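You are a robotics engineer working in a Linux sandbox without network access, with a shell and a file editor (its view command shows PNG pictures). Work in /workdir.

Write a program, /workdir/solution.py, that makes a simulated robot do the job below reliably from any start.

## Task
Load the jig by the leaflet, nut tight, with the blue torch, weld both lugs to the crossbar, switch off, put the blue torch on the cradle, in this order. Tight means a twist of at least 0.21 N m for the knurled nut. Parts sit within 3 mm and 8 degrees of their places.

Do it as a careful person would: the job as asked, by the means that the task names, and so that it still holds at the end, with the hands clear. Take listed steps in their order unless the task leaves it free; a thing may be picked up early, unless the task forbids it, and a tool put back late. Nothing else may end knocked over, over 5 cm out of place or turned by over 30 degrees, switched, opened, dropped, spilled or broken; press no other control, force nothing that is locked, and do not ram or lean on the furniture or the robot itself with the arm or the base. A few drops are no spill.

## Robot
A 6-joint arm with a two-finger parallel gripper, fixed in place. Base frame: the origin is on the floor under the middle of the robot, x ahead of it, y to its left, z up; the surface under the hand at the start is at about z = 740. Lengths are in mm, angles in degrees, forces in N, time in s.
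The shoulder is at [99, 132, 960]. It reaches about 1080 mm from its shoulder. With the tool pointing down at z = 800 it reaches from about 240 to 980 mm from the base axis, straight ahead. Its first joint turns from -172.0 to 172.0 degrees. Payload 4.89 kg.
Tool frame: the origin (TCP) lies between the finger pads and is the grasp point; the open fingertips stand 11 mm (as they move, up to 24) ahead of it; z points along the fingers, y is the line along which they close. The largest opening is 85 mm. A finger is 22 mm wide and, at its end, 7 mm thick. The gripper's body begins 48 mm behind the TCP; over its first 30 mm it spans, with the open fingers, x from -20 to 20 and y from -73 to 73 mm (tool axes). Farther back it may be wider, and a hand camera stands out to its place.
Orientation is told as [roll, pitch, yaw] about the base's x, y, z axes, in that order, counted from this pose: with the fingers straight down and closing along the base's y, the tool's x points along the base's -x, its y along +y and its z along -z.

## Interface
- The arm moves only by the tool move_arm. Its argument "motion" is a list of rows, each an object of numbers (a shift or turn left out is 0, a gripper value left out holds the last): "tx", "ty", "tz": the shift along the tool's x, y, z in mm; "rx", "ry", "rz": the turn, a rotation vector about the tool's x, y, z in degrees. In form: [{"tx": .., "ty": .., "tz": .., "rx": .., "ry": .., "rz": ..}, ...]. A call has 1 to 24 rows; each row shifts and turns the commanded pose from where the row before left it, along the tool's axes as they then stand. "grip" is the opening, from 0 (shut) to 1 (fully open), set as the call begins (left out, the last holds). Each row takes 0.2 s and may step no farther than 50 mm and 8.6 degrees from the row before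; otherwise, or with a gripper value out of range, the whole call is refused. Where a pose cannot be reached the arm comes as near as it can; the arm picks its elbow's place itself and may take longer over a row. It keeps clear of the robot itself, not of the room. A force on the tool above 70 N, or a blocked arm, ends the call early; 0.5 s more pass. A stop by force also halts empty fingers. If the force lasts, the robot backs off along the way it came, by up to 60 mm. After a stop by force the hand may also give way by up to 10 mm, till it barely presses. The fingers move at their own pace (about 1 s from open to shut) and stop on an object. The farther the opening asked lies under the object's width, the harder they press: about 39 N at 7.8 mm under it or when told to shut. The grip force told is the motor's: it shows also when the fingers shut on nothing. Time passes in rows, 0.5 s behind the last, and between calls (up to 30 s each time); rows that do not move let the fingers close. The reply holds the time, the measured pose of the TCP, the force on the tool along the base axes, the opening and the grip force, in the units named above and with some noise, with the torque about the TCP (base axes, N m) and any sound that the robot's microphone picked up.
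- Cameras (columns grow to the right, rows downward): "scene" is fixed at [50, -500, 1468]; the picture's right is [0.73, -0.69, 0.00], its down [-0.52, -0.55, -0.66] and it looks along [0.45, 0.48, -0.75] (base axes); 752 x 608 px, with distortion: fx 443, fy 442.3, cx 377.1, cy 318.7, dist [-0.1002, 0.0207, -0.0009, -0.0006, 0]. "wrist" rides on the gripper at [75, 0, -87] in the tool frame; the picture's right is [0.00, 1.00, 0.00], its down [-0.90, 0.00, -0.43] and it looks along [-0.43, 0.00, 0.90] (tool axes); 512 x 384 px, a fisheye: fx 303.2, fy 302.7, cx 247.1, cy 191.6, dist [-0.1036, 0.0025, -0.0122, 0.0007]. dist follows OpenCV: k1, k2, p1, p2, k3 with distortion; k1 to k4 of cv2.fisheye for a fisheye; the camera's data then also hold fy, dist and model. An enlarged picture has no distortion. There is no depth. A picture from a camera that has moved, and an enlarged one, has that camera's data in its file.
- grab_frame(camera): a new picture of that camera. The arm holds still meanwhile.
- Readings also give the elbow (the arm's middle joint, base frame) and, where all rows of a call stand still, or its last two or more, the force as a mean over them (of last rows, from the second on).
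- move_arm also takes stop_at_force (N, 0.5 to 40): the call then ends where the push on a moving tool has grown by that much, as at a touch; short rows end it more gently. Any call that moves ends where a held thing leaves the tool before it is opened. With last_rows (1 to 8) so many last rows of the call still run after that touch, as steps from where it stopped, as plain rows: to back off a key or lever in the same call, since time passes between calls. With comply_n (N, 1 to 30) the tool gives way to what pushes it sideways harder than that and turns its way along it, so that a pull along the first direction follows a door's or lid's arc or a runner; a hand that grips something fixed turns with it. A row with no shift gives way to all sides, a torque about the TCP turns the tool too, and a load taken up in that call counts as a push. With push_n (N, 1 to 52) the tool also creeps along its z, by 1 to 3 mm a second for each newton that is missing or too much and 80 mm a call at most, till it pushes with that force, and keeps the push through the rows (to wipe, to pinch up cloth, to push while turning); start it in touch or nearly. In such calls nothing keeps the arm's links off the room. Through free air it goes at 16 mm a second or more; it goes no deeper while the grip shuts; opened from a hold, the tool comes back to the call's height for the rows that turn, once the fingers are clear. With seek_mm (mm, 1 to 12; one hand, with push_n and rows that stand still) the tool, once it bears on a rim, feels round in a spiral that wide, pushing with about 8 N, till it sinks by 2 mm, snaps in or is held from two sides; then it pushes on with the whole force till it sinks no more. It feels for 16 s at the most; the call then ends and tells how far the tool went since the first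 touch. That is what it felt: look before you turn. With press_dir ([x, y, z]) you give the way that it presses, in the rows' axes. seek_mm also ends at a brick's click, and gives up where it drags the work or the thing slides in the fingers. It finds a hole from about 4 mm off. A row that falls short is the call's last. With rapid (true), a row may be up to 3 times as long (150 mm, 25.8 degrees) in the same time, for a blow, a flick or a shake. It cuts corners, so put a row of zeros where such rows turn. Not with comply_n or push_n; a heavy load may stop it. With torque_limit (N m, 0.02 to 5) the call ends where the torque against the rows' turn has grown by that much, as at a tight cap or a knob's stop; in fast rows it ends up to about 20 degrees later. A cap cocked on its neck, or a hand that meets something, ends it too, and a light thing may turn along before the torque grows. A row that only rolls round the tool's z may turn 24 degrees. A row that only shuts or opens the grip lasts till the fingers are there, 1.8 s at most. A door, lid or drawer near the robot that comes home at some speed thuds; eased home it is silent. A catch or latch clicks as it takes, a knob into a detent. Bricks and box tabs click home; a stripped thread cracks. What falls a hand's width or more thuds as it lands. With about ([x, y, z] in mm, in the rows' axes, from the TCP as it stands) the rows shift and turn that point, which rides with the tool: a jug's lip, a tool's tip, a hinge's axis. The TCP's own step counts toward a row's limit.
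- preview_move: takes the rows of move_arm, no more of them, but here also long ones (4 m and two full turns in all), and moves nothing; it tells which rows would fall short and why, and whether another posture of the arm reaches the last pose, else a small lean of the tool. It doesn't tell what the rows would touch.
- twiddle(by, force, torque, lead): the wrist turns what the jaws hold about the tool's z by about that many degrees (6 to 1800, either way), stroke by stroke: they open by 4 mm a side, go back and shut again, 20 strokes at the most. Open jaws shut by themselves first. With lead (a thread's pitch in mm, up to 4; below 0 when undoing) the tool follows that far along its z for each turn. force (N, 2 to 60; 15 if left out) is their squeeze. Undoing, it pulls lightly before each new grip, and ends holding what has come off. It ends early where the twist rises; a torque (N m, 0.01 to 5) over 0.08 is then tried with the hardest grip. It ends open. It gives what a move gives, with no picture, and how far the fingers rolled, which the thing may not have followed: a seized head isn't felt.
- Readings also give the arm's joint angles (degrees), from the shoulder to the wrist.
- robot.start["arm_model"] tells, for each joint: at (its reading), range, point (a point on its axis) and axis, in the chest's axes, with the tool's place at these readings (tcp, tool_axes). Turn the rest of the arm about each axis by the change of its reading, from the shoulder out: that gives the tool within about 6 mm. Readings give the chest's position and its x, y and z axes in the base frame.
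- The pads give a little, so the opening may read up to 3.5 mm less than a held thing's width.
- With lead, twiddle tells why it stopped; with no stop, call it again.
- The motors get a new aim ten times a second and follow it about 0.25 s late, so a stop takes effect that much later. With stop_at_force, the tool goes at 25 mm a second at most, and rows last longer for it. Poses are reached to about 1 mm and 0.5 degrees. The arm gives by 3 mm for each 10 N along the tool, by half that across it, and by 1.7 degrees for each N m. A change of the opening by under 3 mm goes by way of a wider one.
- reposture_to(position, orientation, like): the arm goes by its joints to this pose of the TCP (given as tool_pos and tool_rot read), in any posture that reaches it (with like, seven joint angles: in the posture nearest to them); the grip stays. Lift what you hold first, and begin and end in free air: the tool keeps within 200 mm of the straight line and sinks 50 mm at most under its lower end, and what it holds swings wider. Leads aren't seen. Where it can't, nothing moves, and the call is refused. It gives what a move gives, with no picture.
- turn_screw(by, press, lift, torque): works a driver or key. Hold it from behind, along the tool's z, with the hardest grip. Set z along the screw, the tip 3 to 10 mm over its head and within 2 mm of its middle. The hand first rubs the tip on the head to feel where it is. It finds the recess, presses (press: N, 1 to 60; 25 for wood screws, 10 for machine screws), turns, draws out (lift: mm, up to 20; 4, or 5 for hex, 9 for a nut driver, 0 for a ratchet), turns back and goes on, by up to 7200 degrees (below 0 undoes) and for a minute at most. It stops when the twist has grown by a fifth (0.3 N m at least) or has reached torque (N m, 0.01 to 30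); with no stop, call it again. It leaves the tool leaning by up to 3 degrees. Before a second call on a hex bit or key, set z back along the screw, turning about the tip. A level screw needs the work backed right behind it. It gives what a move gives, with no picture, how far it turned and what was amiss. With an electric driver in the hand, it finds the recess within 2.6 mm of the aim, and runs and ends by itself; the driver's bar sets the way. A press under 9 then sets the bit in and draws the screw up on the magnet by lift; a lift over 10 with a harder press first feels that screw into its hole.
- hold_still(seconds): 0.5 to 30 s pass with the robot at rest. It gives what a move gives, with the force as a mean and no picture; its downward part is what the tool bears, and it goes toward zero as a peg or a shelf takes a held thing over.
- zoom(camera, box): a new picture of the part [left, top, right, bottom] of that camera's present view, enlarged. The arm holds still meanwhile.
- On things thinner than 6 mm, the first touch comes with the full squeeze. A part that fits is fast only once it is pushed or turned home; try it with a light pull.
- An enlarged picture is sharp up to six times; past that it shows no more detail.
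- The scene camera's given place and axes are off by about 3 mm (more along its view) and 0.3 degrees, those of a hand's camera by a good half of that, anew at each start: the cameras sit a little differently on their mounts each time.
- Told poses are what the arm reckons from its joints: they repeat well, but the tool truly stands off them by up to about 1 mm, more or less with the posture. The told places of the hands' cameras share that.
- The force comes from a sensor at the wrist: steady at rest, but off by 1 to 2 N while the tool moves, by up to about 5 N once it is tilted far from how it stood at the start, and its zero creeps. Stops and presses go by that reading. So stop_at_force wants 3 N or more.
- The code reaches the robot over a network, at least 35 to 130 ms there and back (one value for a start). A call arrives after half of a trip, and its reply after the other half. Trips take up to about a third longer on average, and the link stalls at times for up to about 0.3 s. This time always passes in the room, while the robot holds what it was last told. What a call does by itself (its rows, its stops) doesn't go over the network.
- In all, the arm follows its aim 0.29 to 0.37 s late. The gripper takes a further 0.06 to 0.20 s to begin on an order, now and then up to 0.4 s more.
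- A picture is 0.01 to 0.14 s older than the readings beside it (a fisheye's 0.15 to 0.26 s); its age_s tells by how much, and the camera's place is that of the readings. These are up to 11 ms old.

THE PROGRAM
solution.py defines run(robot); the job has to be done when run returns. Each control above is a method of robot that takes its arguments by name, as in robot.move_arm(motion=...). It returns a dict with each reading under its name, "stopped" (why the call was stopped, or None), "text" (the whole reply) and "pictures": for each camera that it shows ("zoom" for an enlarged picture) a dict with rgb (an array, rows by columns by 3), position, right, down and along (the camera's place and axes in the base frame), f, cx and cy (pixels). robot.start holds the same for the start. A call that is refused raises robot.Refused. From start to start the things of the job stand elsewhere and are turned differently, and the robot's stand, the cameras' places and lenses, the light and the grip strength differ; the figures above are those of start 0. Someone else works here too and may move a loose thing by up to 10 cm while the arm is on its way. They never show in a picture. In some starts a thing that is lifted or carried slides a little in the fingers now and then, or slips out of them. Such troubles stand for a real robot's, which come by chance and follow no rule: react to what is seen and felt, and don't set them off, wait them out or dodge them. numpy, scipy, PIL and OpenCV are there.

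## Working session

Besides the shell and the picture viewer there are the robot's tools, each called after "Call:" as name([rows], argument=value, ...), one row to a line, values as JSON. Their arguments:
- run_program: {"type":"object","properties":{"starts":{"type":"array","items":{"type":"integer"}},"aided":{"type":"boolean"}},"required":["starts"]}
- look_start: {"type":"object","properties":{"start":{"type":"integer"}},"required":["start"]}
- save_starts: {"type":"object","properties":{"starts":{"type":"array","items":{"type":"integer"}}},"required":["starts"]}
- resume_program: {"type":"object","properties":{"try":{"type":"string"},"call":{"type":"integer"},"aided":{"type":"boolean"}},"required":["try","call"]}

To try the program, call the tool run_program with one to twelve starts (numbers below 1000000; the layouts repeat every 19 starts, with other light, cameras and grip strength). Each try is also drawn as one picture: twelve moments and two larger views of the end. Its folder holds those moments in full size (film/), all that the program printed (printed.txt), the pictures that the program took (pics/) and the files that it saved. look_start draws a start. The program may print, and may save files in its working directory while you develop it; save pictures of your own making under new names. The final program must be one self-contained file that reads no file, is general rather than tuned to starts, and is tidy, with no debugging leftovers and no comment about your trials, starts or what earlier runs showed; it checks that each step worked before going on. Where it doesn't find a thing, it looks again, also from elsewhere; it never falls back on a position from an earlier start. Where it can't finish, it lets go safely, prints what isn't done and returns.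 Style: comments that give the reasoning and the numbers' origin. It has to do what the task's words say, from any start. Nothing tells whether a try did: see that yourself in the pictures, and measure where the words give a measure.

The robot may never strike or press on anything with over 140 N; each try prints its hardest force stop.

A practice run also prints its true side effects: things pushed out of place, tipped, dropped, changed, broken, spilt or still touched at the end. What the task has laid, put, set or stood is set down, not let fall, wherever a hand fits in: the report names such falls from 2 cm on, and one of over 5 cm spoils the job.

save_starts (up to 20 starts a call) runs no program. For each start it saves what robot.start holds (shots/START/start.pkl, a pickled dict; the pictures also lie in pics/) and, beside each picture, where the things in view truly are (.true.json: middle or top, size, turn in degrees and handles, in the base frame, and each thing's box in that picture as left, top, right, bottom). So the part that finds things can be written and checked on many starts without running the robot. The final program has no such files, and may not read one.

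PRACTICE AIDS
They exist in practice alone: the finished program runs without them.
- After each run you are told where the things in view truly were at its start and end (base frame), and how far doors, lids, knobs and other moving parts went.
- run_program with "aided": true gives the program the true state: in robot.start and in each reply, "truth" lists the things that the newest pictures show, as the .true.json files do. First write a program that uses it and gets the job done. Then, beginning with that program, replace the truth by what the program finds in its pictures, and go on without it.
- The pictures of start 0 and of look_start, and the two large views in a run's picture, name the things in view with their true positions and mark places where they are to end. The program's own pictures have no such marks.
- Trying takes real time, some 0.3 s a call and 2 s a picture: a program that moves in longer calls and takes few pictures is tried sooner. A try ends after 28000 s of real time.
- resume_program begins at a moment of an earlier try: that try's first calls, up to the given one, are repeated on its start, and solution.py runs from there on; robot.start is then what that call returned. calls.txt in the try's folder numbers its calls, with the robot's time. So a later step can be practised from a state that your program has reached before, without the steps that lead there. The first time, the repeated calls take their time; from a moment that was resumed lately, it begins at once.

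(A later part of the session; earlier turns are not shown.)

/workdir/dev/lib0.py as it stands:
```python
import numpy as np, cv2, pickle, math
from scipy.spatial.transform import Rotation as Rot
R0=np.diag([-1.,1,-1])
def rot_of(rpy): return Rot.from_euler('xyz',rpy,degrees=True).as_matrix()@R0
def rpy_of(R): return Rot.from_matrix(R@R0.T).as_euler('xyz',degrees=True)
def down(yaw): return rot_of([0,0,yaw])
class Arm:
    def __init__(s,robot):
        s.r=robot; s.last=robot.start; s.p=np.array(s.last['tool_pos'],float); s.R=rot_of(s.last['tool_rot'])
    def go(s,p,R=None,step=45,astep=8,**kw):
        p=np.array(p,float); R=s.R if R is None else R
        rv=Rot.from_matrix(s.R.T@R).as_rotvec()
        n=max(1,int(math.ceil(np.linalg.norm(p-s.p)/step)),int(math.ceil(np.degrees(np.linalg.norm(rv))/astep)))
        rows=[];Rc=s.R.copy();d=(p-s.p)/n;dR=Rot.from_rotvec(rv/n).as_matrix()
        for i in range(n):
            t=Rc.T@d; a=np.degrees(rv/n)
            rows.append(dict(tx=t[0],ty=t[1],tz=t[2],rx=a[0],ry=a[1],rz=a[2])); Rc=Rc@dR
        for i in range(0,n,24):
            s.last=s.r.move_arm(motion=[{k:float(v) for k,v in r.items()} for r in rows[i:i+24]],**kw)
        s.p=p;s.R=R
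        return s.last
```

Call:
run_program(starts=[4], aided=true)

```text
start 4: the program ran to its end; ended at 3 s after 12 calls; force stops 0; side effects: none; picture: runs/002_start4/film.png
truly, at the start (base frame, mm): crossbar middle [677.0, -301.0, 760.0], turned -130.0 degrees; locating pin middle [815.0, -332.0, 777.0], turned -43.0 degrees; pivot bush middle [865.0, -217.0, 777.0], turned 137.0 degrees; copper spacer middle [236.0, -503.0, 750.0], turned -91.0 degrees; lug plate middle [267.0, -588.0, 763.0], turned -134.0 degrees; locating pin middle [517.0, -364.0, 793.0], turned -148.0 degrees; pivot bush middle [822.0, -141.0, 777.0], turned 171.0 degrees; copper spacer middle [469.0, -549.0, 750.0], turned -144.0 degrees; lug plate middle [212.0, -646.0, 763.0], turned -134.0 degrees; clamp strap middle [787.0, -251.0, 764.0], turned -135.0 degrees; knurled nut middle [960.0, -157.0, 748.0], turned 164.0 degrees; blue torch middle [479.0, -738.0, 807.0], turned -135.0 degrees; cradle top [460.0, -756.0, 819.0], turned -135.0 degrees; blue lug board middle [283.0, -571.0, 752.0], turned -134.0 degrees
truly, at the end (base frame, mm): crossbar middle [677.0, -301.0, 760.0], turned -130.0 degrees; locating pin middle [815.0, -332.0, 777.0], turned -43.0 degrees; pivot bush middle [865.0, -217.0, 777.0], turned 137.0 degrees; copper spacer middle [236.0, -503.0, 750.0], turned -91.0 degrees; lug plate middle [267.0, -588.0, 763.0], turned -134.0 degrees; locating pin middle [517.0, -364.0, 793.0], turned -148.0 degrees; pivot bush middle [822.0, -141.0, 777.0], turned 171.0 degrees; copper spacer middle [469.0, -549.0, 750.0], turned -144.0 degrees; lug plate middle [212.0, -646.0, 763.0], turned -134.0 degrees; clamp strap middle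 [787.0, -251.0, 764.0], turned -135.0 degrees; knurled nut middle [960.0, -157.0, 748.0], turned 164.0 degrees; blue torch middle [479.0, -738.0, 807.0], turned -135.0 degrees; cradle top [460.0, -756.0, 819.0], turned -135.0 degrees; blue pin board middle [756.0, -169.0, 754.0], turned -135.0 degrees; blue lug board middle [283.0, -571.0, 752.0], turned -134.0 degrees; red torch button middle [492.0, -724.0, 856.0], slid to -0.0 (shut 0.0, open 4.0)
truly, parts that move: red torch button slides from 0 (shut) to 4 (open) mm: -0 at the start, -0 to -0 on the way, -0 at the end
500., 1468.]), 'right': array([ 3.e-04, -1.e+00,  0.e+00]), 'down': array([-9.277e-01, -3.000e-04, -3.733e-01]), 'along': array([ 3.733e-01,  1.000e-04, -9.277e-01]), 'f': 2148.2, 'cx': -299.5, 'cy': 1245.9, 'age_s': 0.031, 'rgb': (605, 752, 3)}
6.57 times; it has an f, cx and cy of its own
{'position': array([ 220., -500., 1468.]), 'right': array([ 3.e-04, -1.e+00,  0.e+00]), 'down': array([-9.277e-01, -3.000e-04, -3.733e-01]), 'along': array([ 3.733e-01,  1.000e-04, -9.277e-01]), 'f': 3003.6, 'cx': -350.0, 'cy': 1233.5, 'age_s': 0.024, 'rgb': (605, 752, 3)}
3.50 times; it has an f, cx and cy of its own
{'position': array([ 220., -500., 1468.]), 'right': array([ 3.e-04, -1.e+00,  0.e+00]), 'down': array([-9.277e-01, -3.000e-04, -3.733e-01]), 'along': array([ 3.733e-01,  1.000e-04, -9.277e-01]), 'f': 1598.6, 'cx': 633.1, 'cy': 369.4, 'age_s': 0.051, 'rgb': (605, 752, 3)}
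4.19 times; it has an f, cx and cy of its own
{'position': array([ 220., -500., 1468.]), 'right': array([ 3.e-04, -1.e+00,  0.e+00]), 'down': array([-9.277e-01, -3.000e-04, -3.733e-01]), 'along': array([ 3.733e-01,  1.000e-04, -9.277e-01]), 'f': 1915.4, 'cx': -280.9, 'cy': 252.8, 'age_s': 0.045, 'rgb': (605, 752, 3)}
2.93 times; it has an f, cx and cy of its own
{'position': array([ 220., -500., 1468.]), 'right': array([ 3.e-04, -1.e+00,  0.e+00]), 'down': array([-9.277e-01, -3.000e-04, -3.733e-01]), 'along': array([ 3.733e-01,  1.000e-04, -9.277e-01]), 'f': 1338.8, 'cx': -509.1, 'cy': 600.1, 'age_s': 0.025, 'rgb': (605, 752, 3)}
t: 2.5
tool_pos: [519.7, -340.4, 950.4]
tool_rot: [-0.1, -0.1, -45.2]
contact_force: [0.0, 0.1, 0.1]
wrist_torque: [-0.04, 0.0, 0.01]
opening: 85.2
grasp_force: 0.0
joint angles: [-50.0, 14.6, 0.0, 102.6, 117.3, 90.1, -4.8]
elbow: [133.9, -78.1, 1371.0]
joints allow a turn about the tool's z of: [180.0, -170.0]
chest position: [0.2, 0.0, 959.9]
chest axes: [[1.0, 0.0, 0.0], [0.0, 1.0, 0.0], [0.0, 0.0, 1.0]] dict_keys(['stopped', 'text', 't', 'tool_pos', 'tool_rot', 'contact_force', 'wrist_torque', 'opening', 'grasp_force', 'joint angles', 'elbow', "joints allow a turn about the tool's z of", 'chest position', 'chest axes', 'truth', 'pictures']) dict_keys([])
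2.20 times; it has an f, cx and cy of its own
{'position': array([ 466.1, -287.1, 1037.4]), 'right': array([ 7.090e-01,  7.053e-01, -6.000e-04]), 'down': array([ 0.6355, -0.6386,  0.4339]), 'along': array([ 0.3057, -0.3079, -0.9009]), 'f': 667.8, 'cx': 230.1, 'cy': 404.7, 'age_s': 0.224, 'rgb': (512, 512, 3)}
```

```bash
cd /workdir; ls -R runs; cat runs/002_start4/calls.txt
```

```text
runs:
002_start4

runs/002_start4:
calls.txt
film
film.png
pics
printed.txt
solution.py

runs/002_start4/film:
00_0s.png
01_0s.png
02_0s.png
03_0s.png
04_0s.png
05_0s.png
06_3s.png
07_3s.png
08_3s.png
09_3s.png
10_3s.png
11_3s.png

runs/002_start4/pics:
000_scene.json
000_scene.png
000_wrist.json
000_wrist.png
001_zoom.json
001_zoom.png
002_zoom.json
002_zoom.png
003_zoom.json
003_zoom.png
004_zoom.json
004_zoom.png
005_zoom.json
005_zoom.png
006_zoom.json
006_zoom.png
007_zoom.json
007_zoom.png
008_zoom.json
008_zoom.png
009_zoom.json
009_zoom.png
011_wrist.json
011_wrist.png
012_zoom.json
012_zoom.png
1 0.1 s zoom
2 0.1 s zoom
3 0.2 s zoom
4 0.2 s zoom
5 0.3 s zoom
6 0.4 s zoom
7 0.4 s zoom
8 0.5 s zoom
9 0.6 s zoom
10 2.5 s move_arm
11 2.5 s grab_frame
12 2.6 s zoom
```

View /workdir/runs/002_start4/pics/001_zoom.png

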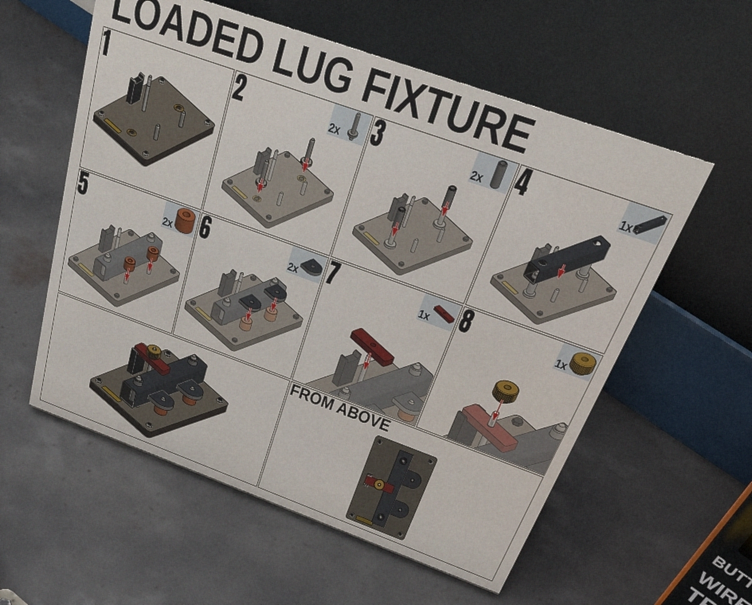

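```bash
cd /workdir; cat > dev/mont.py <<'E'
import sys
from PIL import Image
out=sys.argv[1]; cols=int(sys.argv[2]); fs=sys.argv[3:]
ims=[Image.open(f).convert('RGB') for f in fs]
w=max(i.width for i in ims); h=max(i.height for i in ims)
W=Image.new('RGB',(w*cols,h*((len(ims)+cols-1)//cols)))
for k,i in enumerate(ims): W.paste(i,((k%cols)*w,(k//cols)*h))
if W.width>1600: W=W.resize((1600,int(W.height*1600/W.width)),Image.LANCZOS)
W.save(out)
E
python3 dev/mont.py /tmp/a.png 2 runs/002_start4/pics/00[2-5]_zoom.png;python3 dev/mont.py /tmp/b.png 2 runs/002_start4/pics/00[6-9]_zoom.png
```

```text
(no output)
```

View /tmp/a.png

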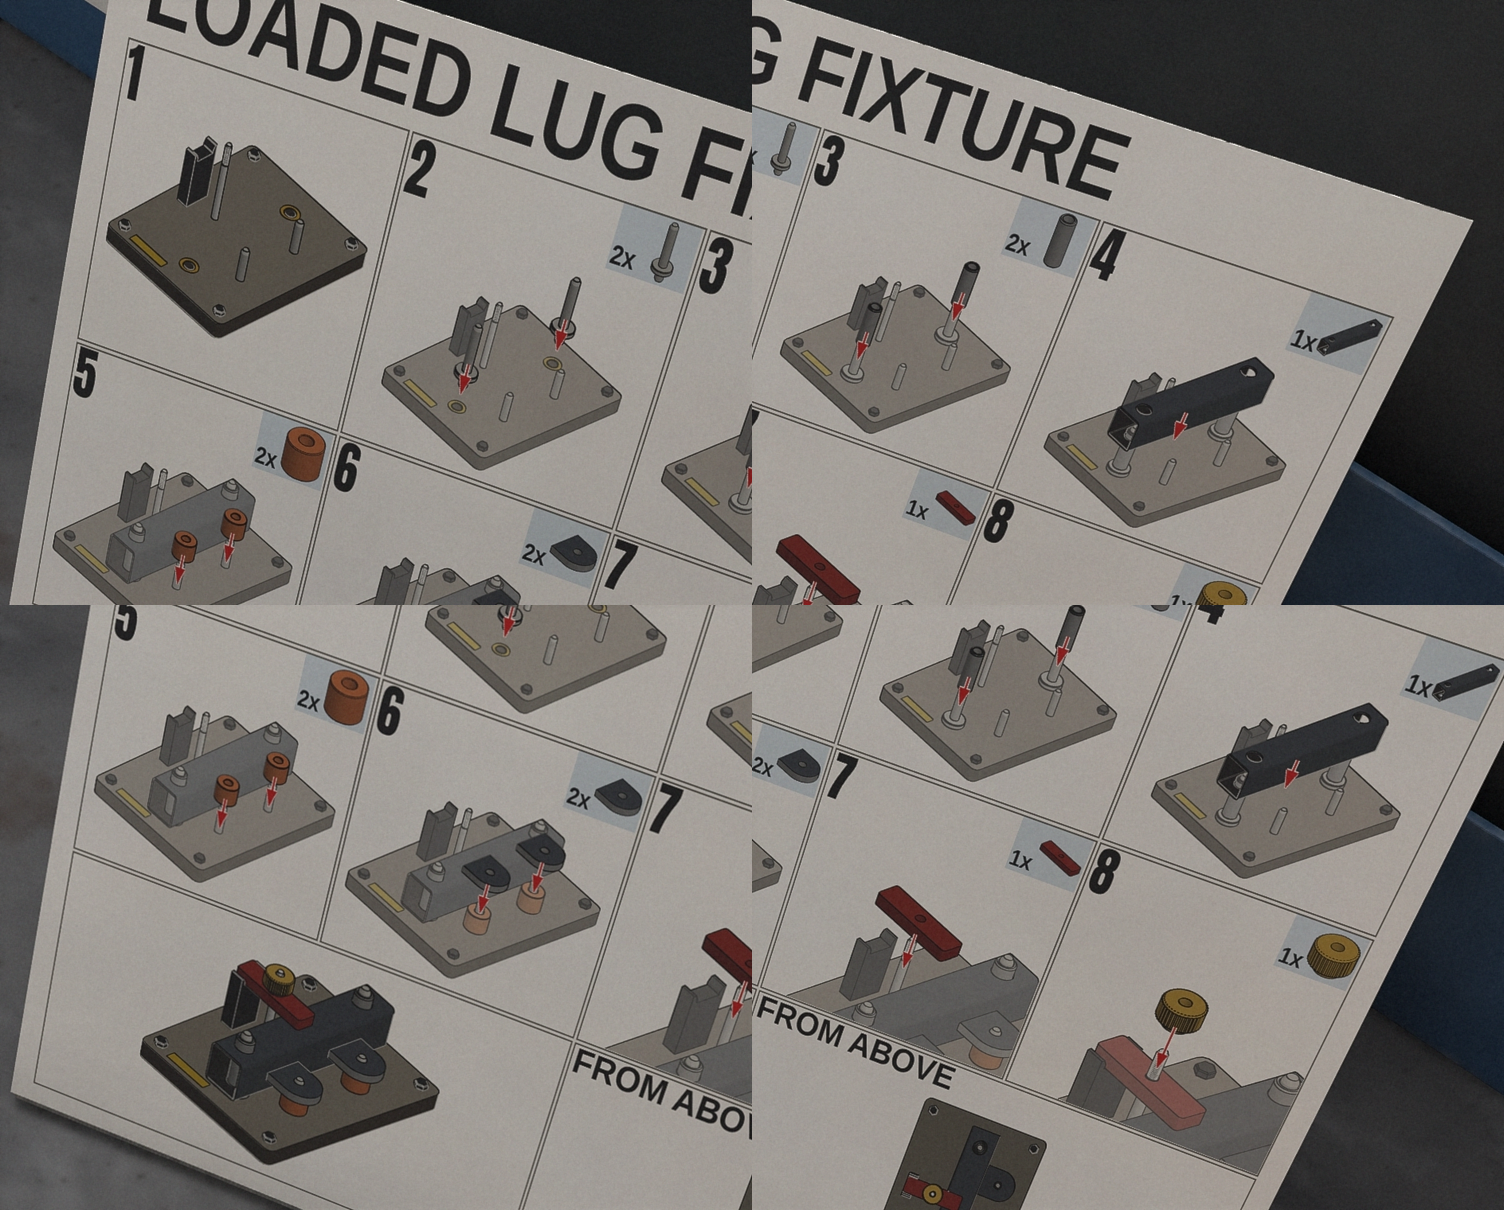

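View /tmp/b.png

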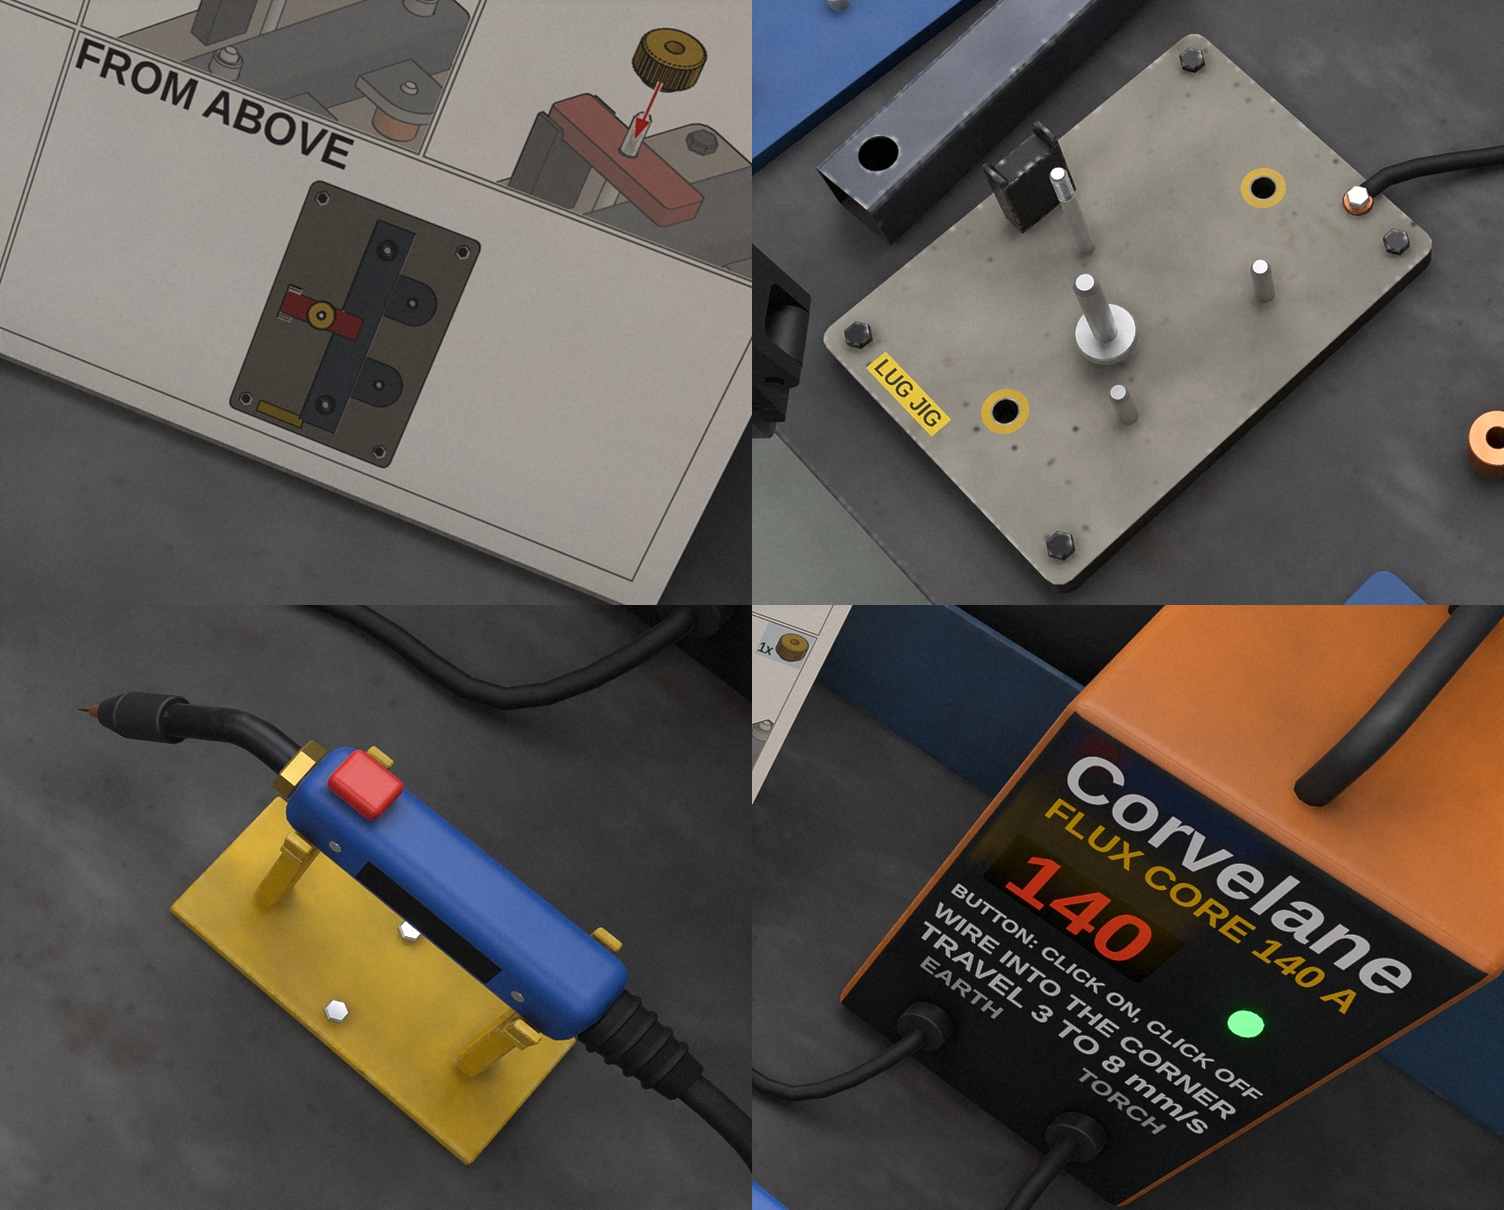

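```bash
cd /workdir; python3 dev/mont.py /tmp/a.png 2 runs/002_start4/pics/011_wrist.png runs/002_start4/pics/012_zoom.png
```

```text
(no output)
```

View /tmp/a.png

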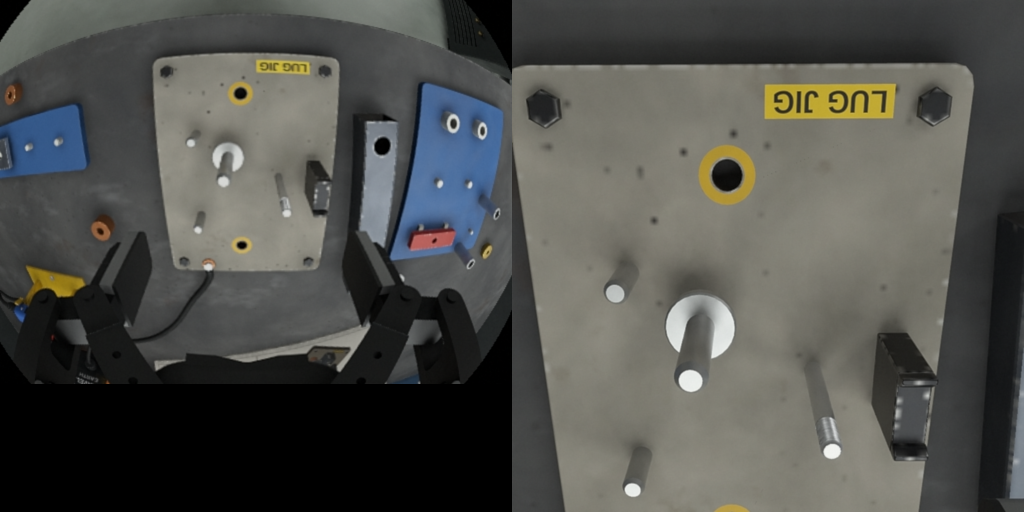

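View /workdir/runs/002_start4/film.png

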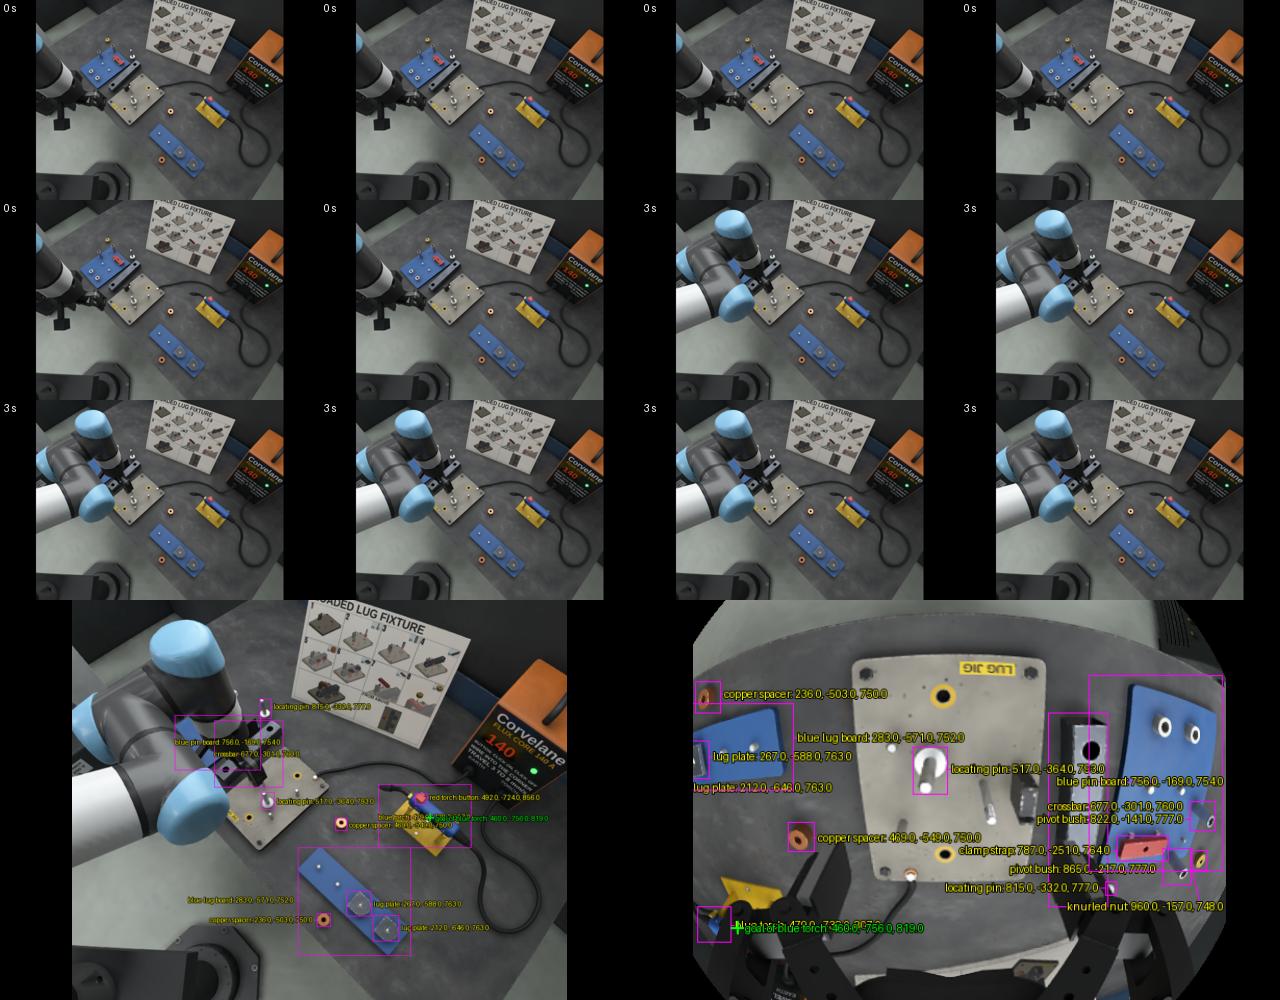

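```bash
cd /workdir; cat >> dev/lib0.py <<'E'

CAM_P=np.array([75.,0,-87.4]); TILT=np.radians(25.55)
CAM_R=np.array([[0,1,0],[-np.cos(TILT),0,-np.sin(TILT)],[-np.sin(TILT),0,np.cos(TILT)]]).T  # columns right, down, along in tool
def pose(yaw,pitch=0.,roll=0.):
    return down(yaw)@Rot.from_euler('yx',[pitch,roll],degrees=True).as_matrix()
def fish(cam,q):
    q=np.atleast_2d(q); r=np.hypot(q[:,0],q[:,1])+1e-9; th=np.arctan2(r,q[:,2]); k=cam['dist']
    d=th*(1+k[0]*th**2+k[1]*th**4+k[2]*th**6+k[3]*th**8)
    return np.c_[cam['f']*d*q[:,0]/r+cam['cx'],cam['fy']*d*q[:,1]/r+cam['cy']]
SHOTS=[]
def snap(a,P,half,tag=''):
    """zoom wrist at P with half width (mm)"""
    cam=a.r.start['pictures']['wrist']
    C=a.p+a.R@CAM_P; M=a.R@CAM_R; q=M.T@(np.array(P,float)-C)
    uv=fish(cam,q)[0]; h=cam['f']*half/np.linalg.norm(q)
    box=[max(0,uv[0]-h),max(0,uv[1]-h),min(512,uv[0]+h),min(384,uv[1]+h)]
    z=a.r.zoom(camera='wrist',box=[int(round(b)) for b in box])
    SHOTS.append(dict(tag=tag,pic=z['pictures']['zoom'],p=a.last['tool_pos'],rot=a.last['tool_rot'],truth=z.get('truth'),cp=a.p.copy(),cR=a.R.copy()))
    return z
def view(a,P,yaw,pitch,dist,half,tag='',off=10):
    """camera looks at P, 'off' degrees above the picture's middle"""
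    R=pose(yaw,pitch); M=R@CAM_R
    d=M@np.array([0,-np.sin(np.radians(off)),np.cos(np.radians(off))])
    p=np.array(P,float)-d*dist-R@CAM_P
    a.go(p,R)
    a.last=a.r.hold_still(seconds=0.5)
    print(tag,np.round(p),a.last['tool_pos'],a.last['tool_rot'],a.last['joint angles'])
    return snap(a,P,half,tag)
E
cat dev/lib0.py > solution.py; cat >> solution.py <<'E'
def run(robot):
    a=Arm(robot)
    J=np.array([535,-355,760.])
    for yaw in (-45,45,-135):
        view(a,J,yaw,15,300,140,'jig')
    for yaw in (-135,-45,45):
        view(a,J+[0,0,20],yaw,-25,260,120,'jigside')
    view(a,[517,-364,790],-45,-35,220,50,'pin')
    a.go(a.p+[0,0,100])
    view(a,[677,-301,780],-45,15,300,130,'bar')
    view(a,[756,-169,750],-45,15,300,140,'board')
    view(a,[787,-251,764],-45,15,200,55,'strap')
    view(a,[787,-251,764],-45,-25,230,55,'strap')
    view(a,[822,-141,777],-30,-25,230,45,'bush')
    view(a,[960,-157,750],-10,-25,200,35,'nut')
    a.go(a.p+[-100,0,100])
    view(a,[469,-549,750],-45,-25,220,35,'spacer')
    view(a,[283,-571,750],-45,15,300,160,'lugb')
    view(a,[267,-588,763],-45,15,200,45,'lug')
    view(a,[267,-588,763],-45,-30,200,45,'lug')
    a.go(a.p+[0,0,100])
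    view(a,[479,-738,810],-45,0,320,150,'torch')
    view(a,[479,-738,810],-45,-45,320,150,'torch')
    view(a,[545,-670,790],-45,-45,230,60,'tip')
    pickle.dump(SHOTS,open('shots.pkl','wb'))
E
```

```text
(no output)
```

Call:
run_program(starts=[4], aided=true)

```text
start 4: the program ran to its end; ended at 73 s after 63 calls; force stops 0; side effects: none; picture: runs/003_start4/film.png
truly, at the start (base frame, mm): crossbar middle [677.0, -301.0, 760.0], turned -130.0 degrees; locating pin middle [815.0, -332.0, 777.0], turned -43.0 degrees; pivot bush middle [865.0, -217.0, 777.0], turned 137.0 degrees; copper spacer middle [236.0, -503.0, 750.0], turned -91.0 degrees; lug plate middle [267.0, -588.0, 763.0], turned -134.0 degrees; locating pin middle [517.0, -364.0, 793.0], turned -148.0 degrees; pivot bush middle [822.0, -141.0, 777.0], turned 171.0 degrees; copper spacer middle [469.0, -549.0, 750.0], turned -144.0 degrees; lug plate middle [212.0, -646.0, 763.0], turned -134.0 degrees; clamp strap middle [787.0, -251.0, 764.0], turned -135.0 degrees; knurled nut middle [960.0, -157.0, 748.0], turned 164.0 degrees; blue torch middle [479.0, -738.0, 807.0], turned -135.0 degrees; cradle top [460.0, -756.0, 819.0], turned -135.0 degrees; blue lug board middle [283.0, -571.0, 752.0], turned -134.0 degrees
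truly, at the end (base frame, mm): crossbar middle [677.0, -301.0, 760.0], turned -130.0 degrees; locating pin middle [815.0, -332.0, 777.0], turned -43.0 degrees; pivot bush middle [865.0, -217.0, 777.0], turned 137.0 degrees; copper spacer middle [236.0, -503.0, 750.0], turned -91.0 degrees; lug plate middle [267.0, -588.0, 763.0], turned -134.0 degrees; locating pin middle [517.0, -364.0, 793.0], turned -148.0 degrees; pivot bush middle [822.0, -141.0, 777.0], turned 171.0 degrees; copper spacer middle [469.0, -549.0, 750.0], turned -144.0 degrees; lug plate middle [212.0, -646.0, 763.0], turned -134.0 degrees; clamp strap middle [787.0, -251.0, 764.0], turned -135.0 degrees; knurled nut middle [960.0, -157.0, 748.0], turned 164.0 degrees; blue torch middle [479.0, -738.0, 807.0], turned -135.0 degrees; cradle top [460.0, -756.0, 819.0], turned -135.0 degrees; red torch button middle [492.0, -724.0, 856.0], slid to -0.0 (shut 0.0, open 4.0); blue lug board middle [283.0, -571.0, 752.0], turned -134.0 degrees; blue torch lead middle [335.0, -936.0, 764.0]
truly, parts that move: red torch button slides from 0 (shut) to 4 (open) mm: -0 at the start, -0 to -0 on the way, -0 at the end
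jig [ 568. -388.  956.] [568.1, -388.2, 956.4] [0.0, 15.0, -45.0] [-49.1, 30.5, 0.0, 75.8, 91.3, 91.0, -3.9]
jig [ 568. -322.  956.] [568.1, -322.1, 956.1] [0.1, 14.9, 45.1] [-39.2, 20.4, 0.0, 94.5, 113.3, 104.8, -84.1]
jig [ 502. -388.  956.] [501.3, -388.0, 956.2] [0.1, 15.2, -135.0] [-60.7, 16.2, 0.0, 99.7, 111.9, 75.4, 73.8]
jigside [ 580. -310.  930.] [579.9, -309.9, 930.1] [0.0, -24.8, -135.3] [-34.1, 25.0, 0.0, 93.4, 113.3, 114.3, 102.3]
jigside [ 490. -310.  930.] [490.2, -309.8, 929.5] [-0.2, -25.0, -45.1] [-51.6, 5.3, 0.0, 129.5, 159.7, 87.4, -5.9]
jigside [ 490. -400.  930.] [489.3, -400.2, 930.2] [-0.3, -25.0, 45.0] [-66.0, 18.9, 0.0, 101.2, 110.9, 66.7, -112.9]
pin [ 476. -323.  901.] [476.2, -322.5, 901.1] [0.3, -35.0, -45.3] [-55.4, 10.8, 0.0, 137.9, 183.2, 83.9, -8.3]
bar [ 710. -334.  976.] [710.1, -334.6, 975.8] [0.1, 15.1, -45.0] [-38.4, 43.5, 0.0, 51.3, 79.8, 88.2, 6.4]
board [ 789. -202.  946.] [788.8, -202.5, 946.3] [0.1, 15.1, -45.0] [-27.2, 47.6, 0.0, 48.5, 81.7, 85.3, 17.2]
strap [ 821. -285.  860.] [821.0, -285.1, 859.2] [0.1, 15.1, -45.0] [-31.1, 61.5, 0.0, 34.9, 81.8, 86.3, 13.4]
strap [ 755. -219.  891.] [755.7, -219.7, 890.9] [0.0, -24.7, -44.9] [-25.4, 32.8, 0.0, 96.1, 152.3, 98.0, 17.8]
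bush [ 783. -119.  904.] [783.5, -119.0, 903.8] [-0.1, -24.8, -29.9] [-18.2, 31.7, 0.0, 95.9, 152.0, 95.0, 10.7]
nut [ 935. -153.  854.] [935.1, -153.4, 853.7] [-0.2, -25.2, -9.9] [-19.7, 52.8, 0.0, 65.7, 143.4, 86.0, -8.8]
spacer [ 442. -522.  870.] [442.6, -521.3, 869.5] [-0.1, -24.8, -44.9] [-69.5, 25.0, 0.0, 113.8, 161.7, 80.0, -22.6]
lugb [ 316. -604.  946.] [316.8, -603.0, 946.4] [-0.1, 15.0, -45.0] [-75.9, 32.6, 0.0, 74.5, 94.2, 97.7, -30.0]
lug [ 301. -622.  859.] [301.3, -622.3, 859.1] [-0.1, 15.0, -45.0] [-77.5, 38.6, 0.0, 78.2, 104.1, 98.0, -31.5]
lug [ 243. -564.  865.] [243.2, -563.8, 865.5] [-0.1, -29.8, -45.1] [-94.3, 20.3, 0.0, 124.0, 164.9, 68.0, -45.1]
torch [ 471. -730. 1031.] [471.4, -730.4, 1031.4] [0.0, 0.0, -45.1] [-69.8, 53.1, 0.0, 28.4, 81.5, 90.0, -24.7]
torch [ 363. -622.  959.] [362.5, -622.9, 959.5] [-0.4, -44.9, -44.7] [-84.6, 22.8, 0.0, 113.2, 173.6, 63.3, -30.6]
tip [ 485. -610.  894.] [484.2, -609.5, 894.9] [-0.4, -44.9, -44.7] [-71.6, 34.9, 0.0, 107.1, 183.8, 71.7, -19.7]
```

```bash
cd /workdir; ls runs/003_start4 runs/003_start4/pics/*.png; cat runs/003_start4/printed.txt
```

```text
runs/003_start4/pics/000_scene.png
runs/003_start4/pics/000_wrist.png
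runs/003_start4/pics/003_zoom.png
runs/003_start4/pics/007_zoom.png
runs/003_start4/pics/011_zoom.png
runs/003_start4/pics/014_zoom.png
runs/003_start4/pics/018_zoom.png
runs/003_start4/pics/022_zoom.png
runs/003_start4/pics/025_zoom.png
runs/003_start4/pics/030_zoom.png
runs/003_start4/pics/034_zoom.png
runs/003_start4/pics/037_zoom.png
runs/003_start4/pics/041_zoom.png
runs/003_start4/pics/044_zoom.png
runs/003_start4/pics/048_zoom.png
runs/003_start4/pics/053_zoom.png
runs/003_start4/pics/056_zoom.png
runs/003_start4/pics/060_zoom.png
runs/003_start4/pics/063_zoom.png
runs/003_start4/pics/068_zoom.png
runs/003_start4/pics/072_zoom.png
runs/003_start4/pics/075_zoom.png

runs/003_start4:
calls.txt
film
film.png
pics
printed.txt
shots.pkl
solution.py
jig [ 568. -388.  956.] [568.1, -388.2, 956.4] [0.0, 15.0, -45.0] [-49.1, 30.5, 0.0, 75.8, 91.3, 91.0, -3.9]
jig [ 568. -322.  956.] [568.1, -322.1, 956.1] [0.1, 14.9, 45.1] [-39.2, 20.4, 0.0, 94.5, 113.3, 104.8, -84.1]
jig [ 502. -388.  956.] [501.3, -388.0, 956.2] [0.1, 15.2, -135.0] [-60.7, 16.2, 0.0, 99.7, 111.9, 75.4, 73.8]
jigside [ 580. -310.  930.] [579.9, -309.9, 930.1] [0.0, -24.8, -135.3] [-34.1, 25.0, 0.0, 93.4, 113.3, 114.3, 102.3]
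jigside [ 490. -310.  930.] [490.2, -309.8, 929.5] [-0.2, -25.0, -45.1] [-51.6, 5.3, 0.0, 129.5, 159.7, 87.4, -5.9]
jigside [ 490. -400.  930.] [489.3, -400.2, 930.2] [-0.3, -25.0, 45.0] [-66.0, 18.9, 0.0, 101.2, 110.9, 66.7, -112.9]
pin [ 476. -323.  901.] [476.2, -322.5, 901.1] [0.3, -35.0, -45.3] [-55.4, 10.8, 0.0, 137.9, 183.2, 83.9, -8.3]
bar [ 710. -334.  976.] [710.1, -334.6, 975.8] [0.1, 15.1, -45.0] [-38.4, 43.5, 0.0, 51.3, 79.8, 88.2, 6.4]
board [ 789. -202.  946.] [788.8, -202.5, 946.3] [0.1, 15.1, -45.0] [-27.2, 47.6, 0.0, 48.5, 81.7, 85.3, 17.2]
strap [ 821. -285.  860.] [821.0, -285.1, 859.2] [0.1, 15.1, -45.0] [-31.1, 61.5, 0.0, 34.9, 81.8, 86.3, 13.4]
strap [ 755. -219.  891.] [755.7, -219.7, 890.9] [0.0, -24.7, -44.9] [-25.4, 32.8, 0.0, 96.1, 152.3, 98.0, 17.8]
bush [ 783. -119.  904.] [783.5, -119.0, 903.8] [-0.1, -24.8, -29.9] [-18.2, 31.7, 0.0, 95.9, 152.0, 95.0, 10.7]
nut [ 935. -153.  854.] [935.1, -153.4, 853.7] [-0.2, -25.2, -9.9] [-19.7, 52.8, 0.0, 65.7, 143.4, 86.0, -8.8]
spacer [ 442. -522.  870.] [442.6, -521.3, 869.5] [-0.1, -24.8, -44.9] [-69.5, 25.0, 0.0, 113.8, 161.7, 80.0, -22.6]
lugb [ 316. -604.  946.] [316.8, -603.0, 946.4] [-0.1, 15.0, -45.0] [-75.9, 32.6, 0.0, 74.5, 94.2, 97.7, -30.0]
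lug [ 301. -622.  859.] [301.3, -622.3, 859.1] [-0.1, 15.0, -45.0] [-77.5, 38.6, 0.0, 78.2, 104.1, 98.0, -31.5]
lug [ 243. -564.  865.] [243.2, -563.8, 865.5] [-0.1, -29.8, -45.1] [-94.3, 20.3, 0.0, 124.0, 164.9, 68.0, -45.1]
torch [ 471. -730. 1031.] [471.4, -730.4, 1031.4] [0.0, 0.0, -45.1] [-69.8, 53.1, 0.0, 28.4, 81.5, 90.0, -24.7]
torch [ 363. -622.  959.] [362.5, -622.9, 959.5] [-0.4, -44.9, -44.7] [-84.6, 22.8, 0.0, 113.2, 173.6, 63.3, -30.6]
tip [ 485. -610.  894.] [484.2, -609.5, 894.9] [-0.4, -44.9, -44.7] [-71.6, 34.9, 0.0, 107.1, 183.8, 71.7, -19.7]
```

```bash
cd /workdir; F=($(ls runs/003_start4/pics/*zoom.png)); python3 dev/mont.py /tmp/a.png 3 ${F[@]:0:9}; python3 dev/mont.py /tmp/b.png 3 ${F[@]:9:9};  python3 dev/mont.py /tmp/c.png 2 ${F[@]:18:2}
```

```text
(no output)
```

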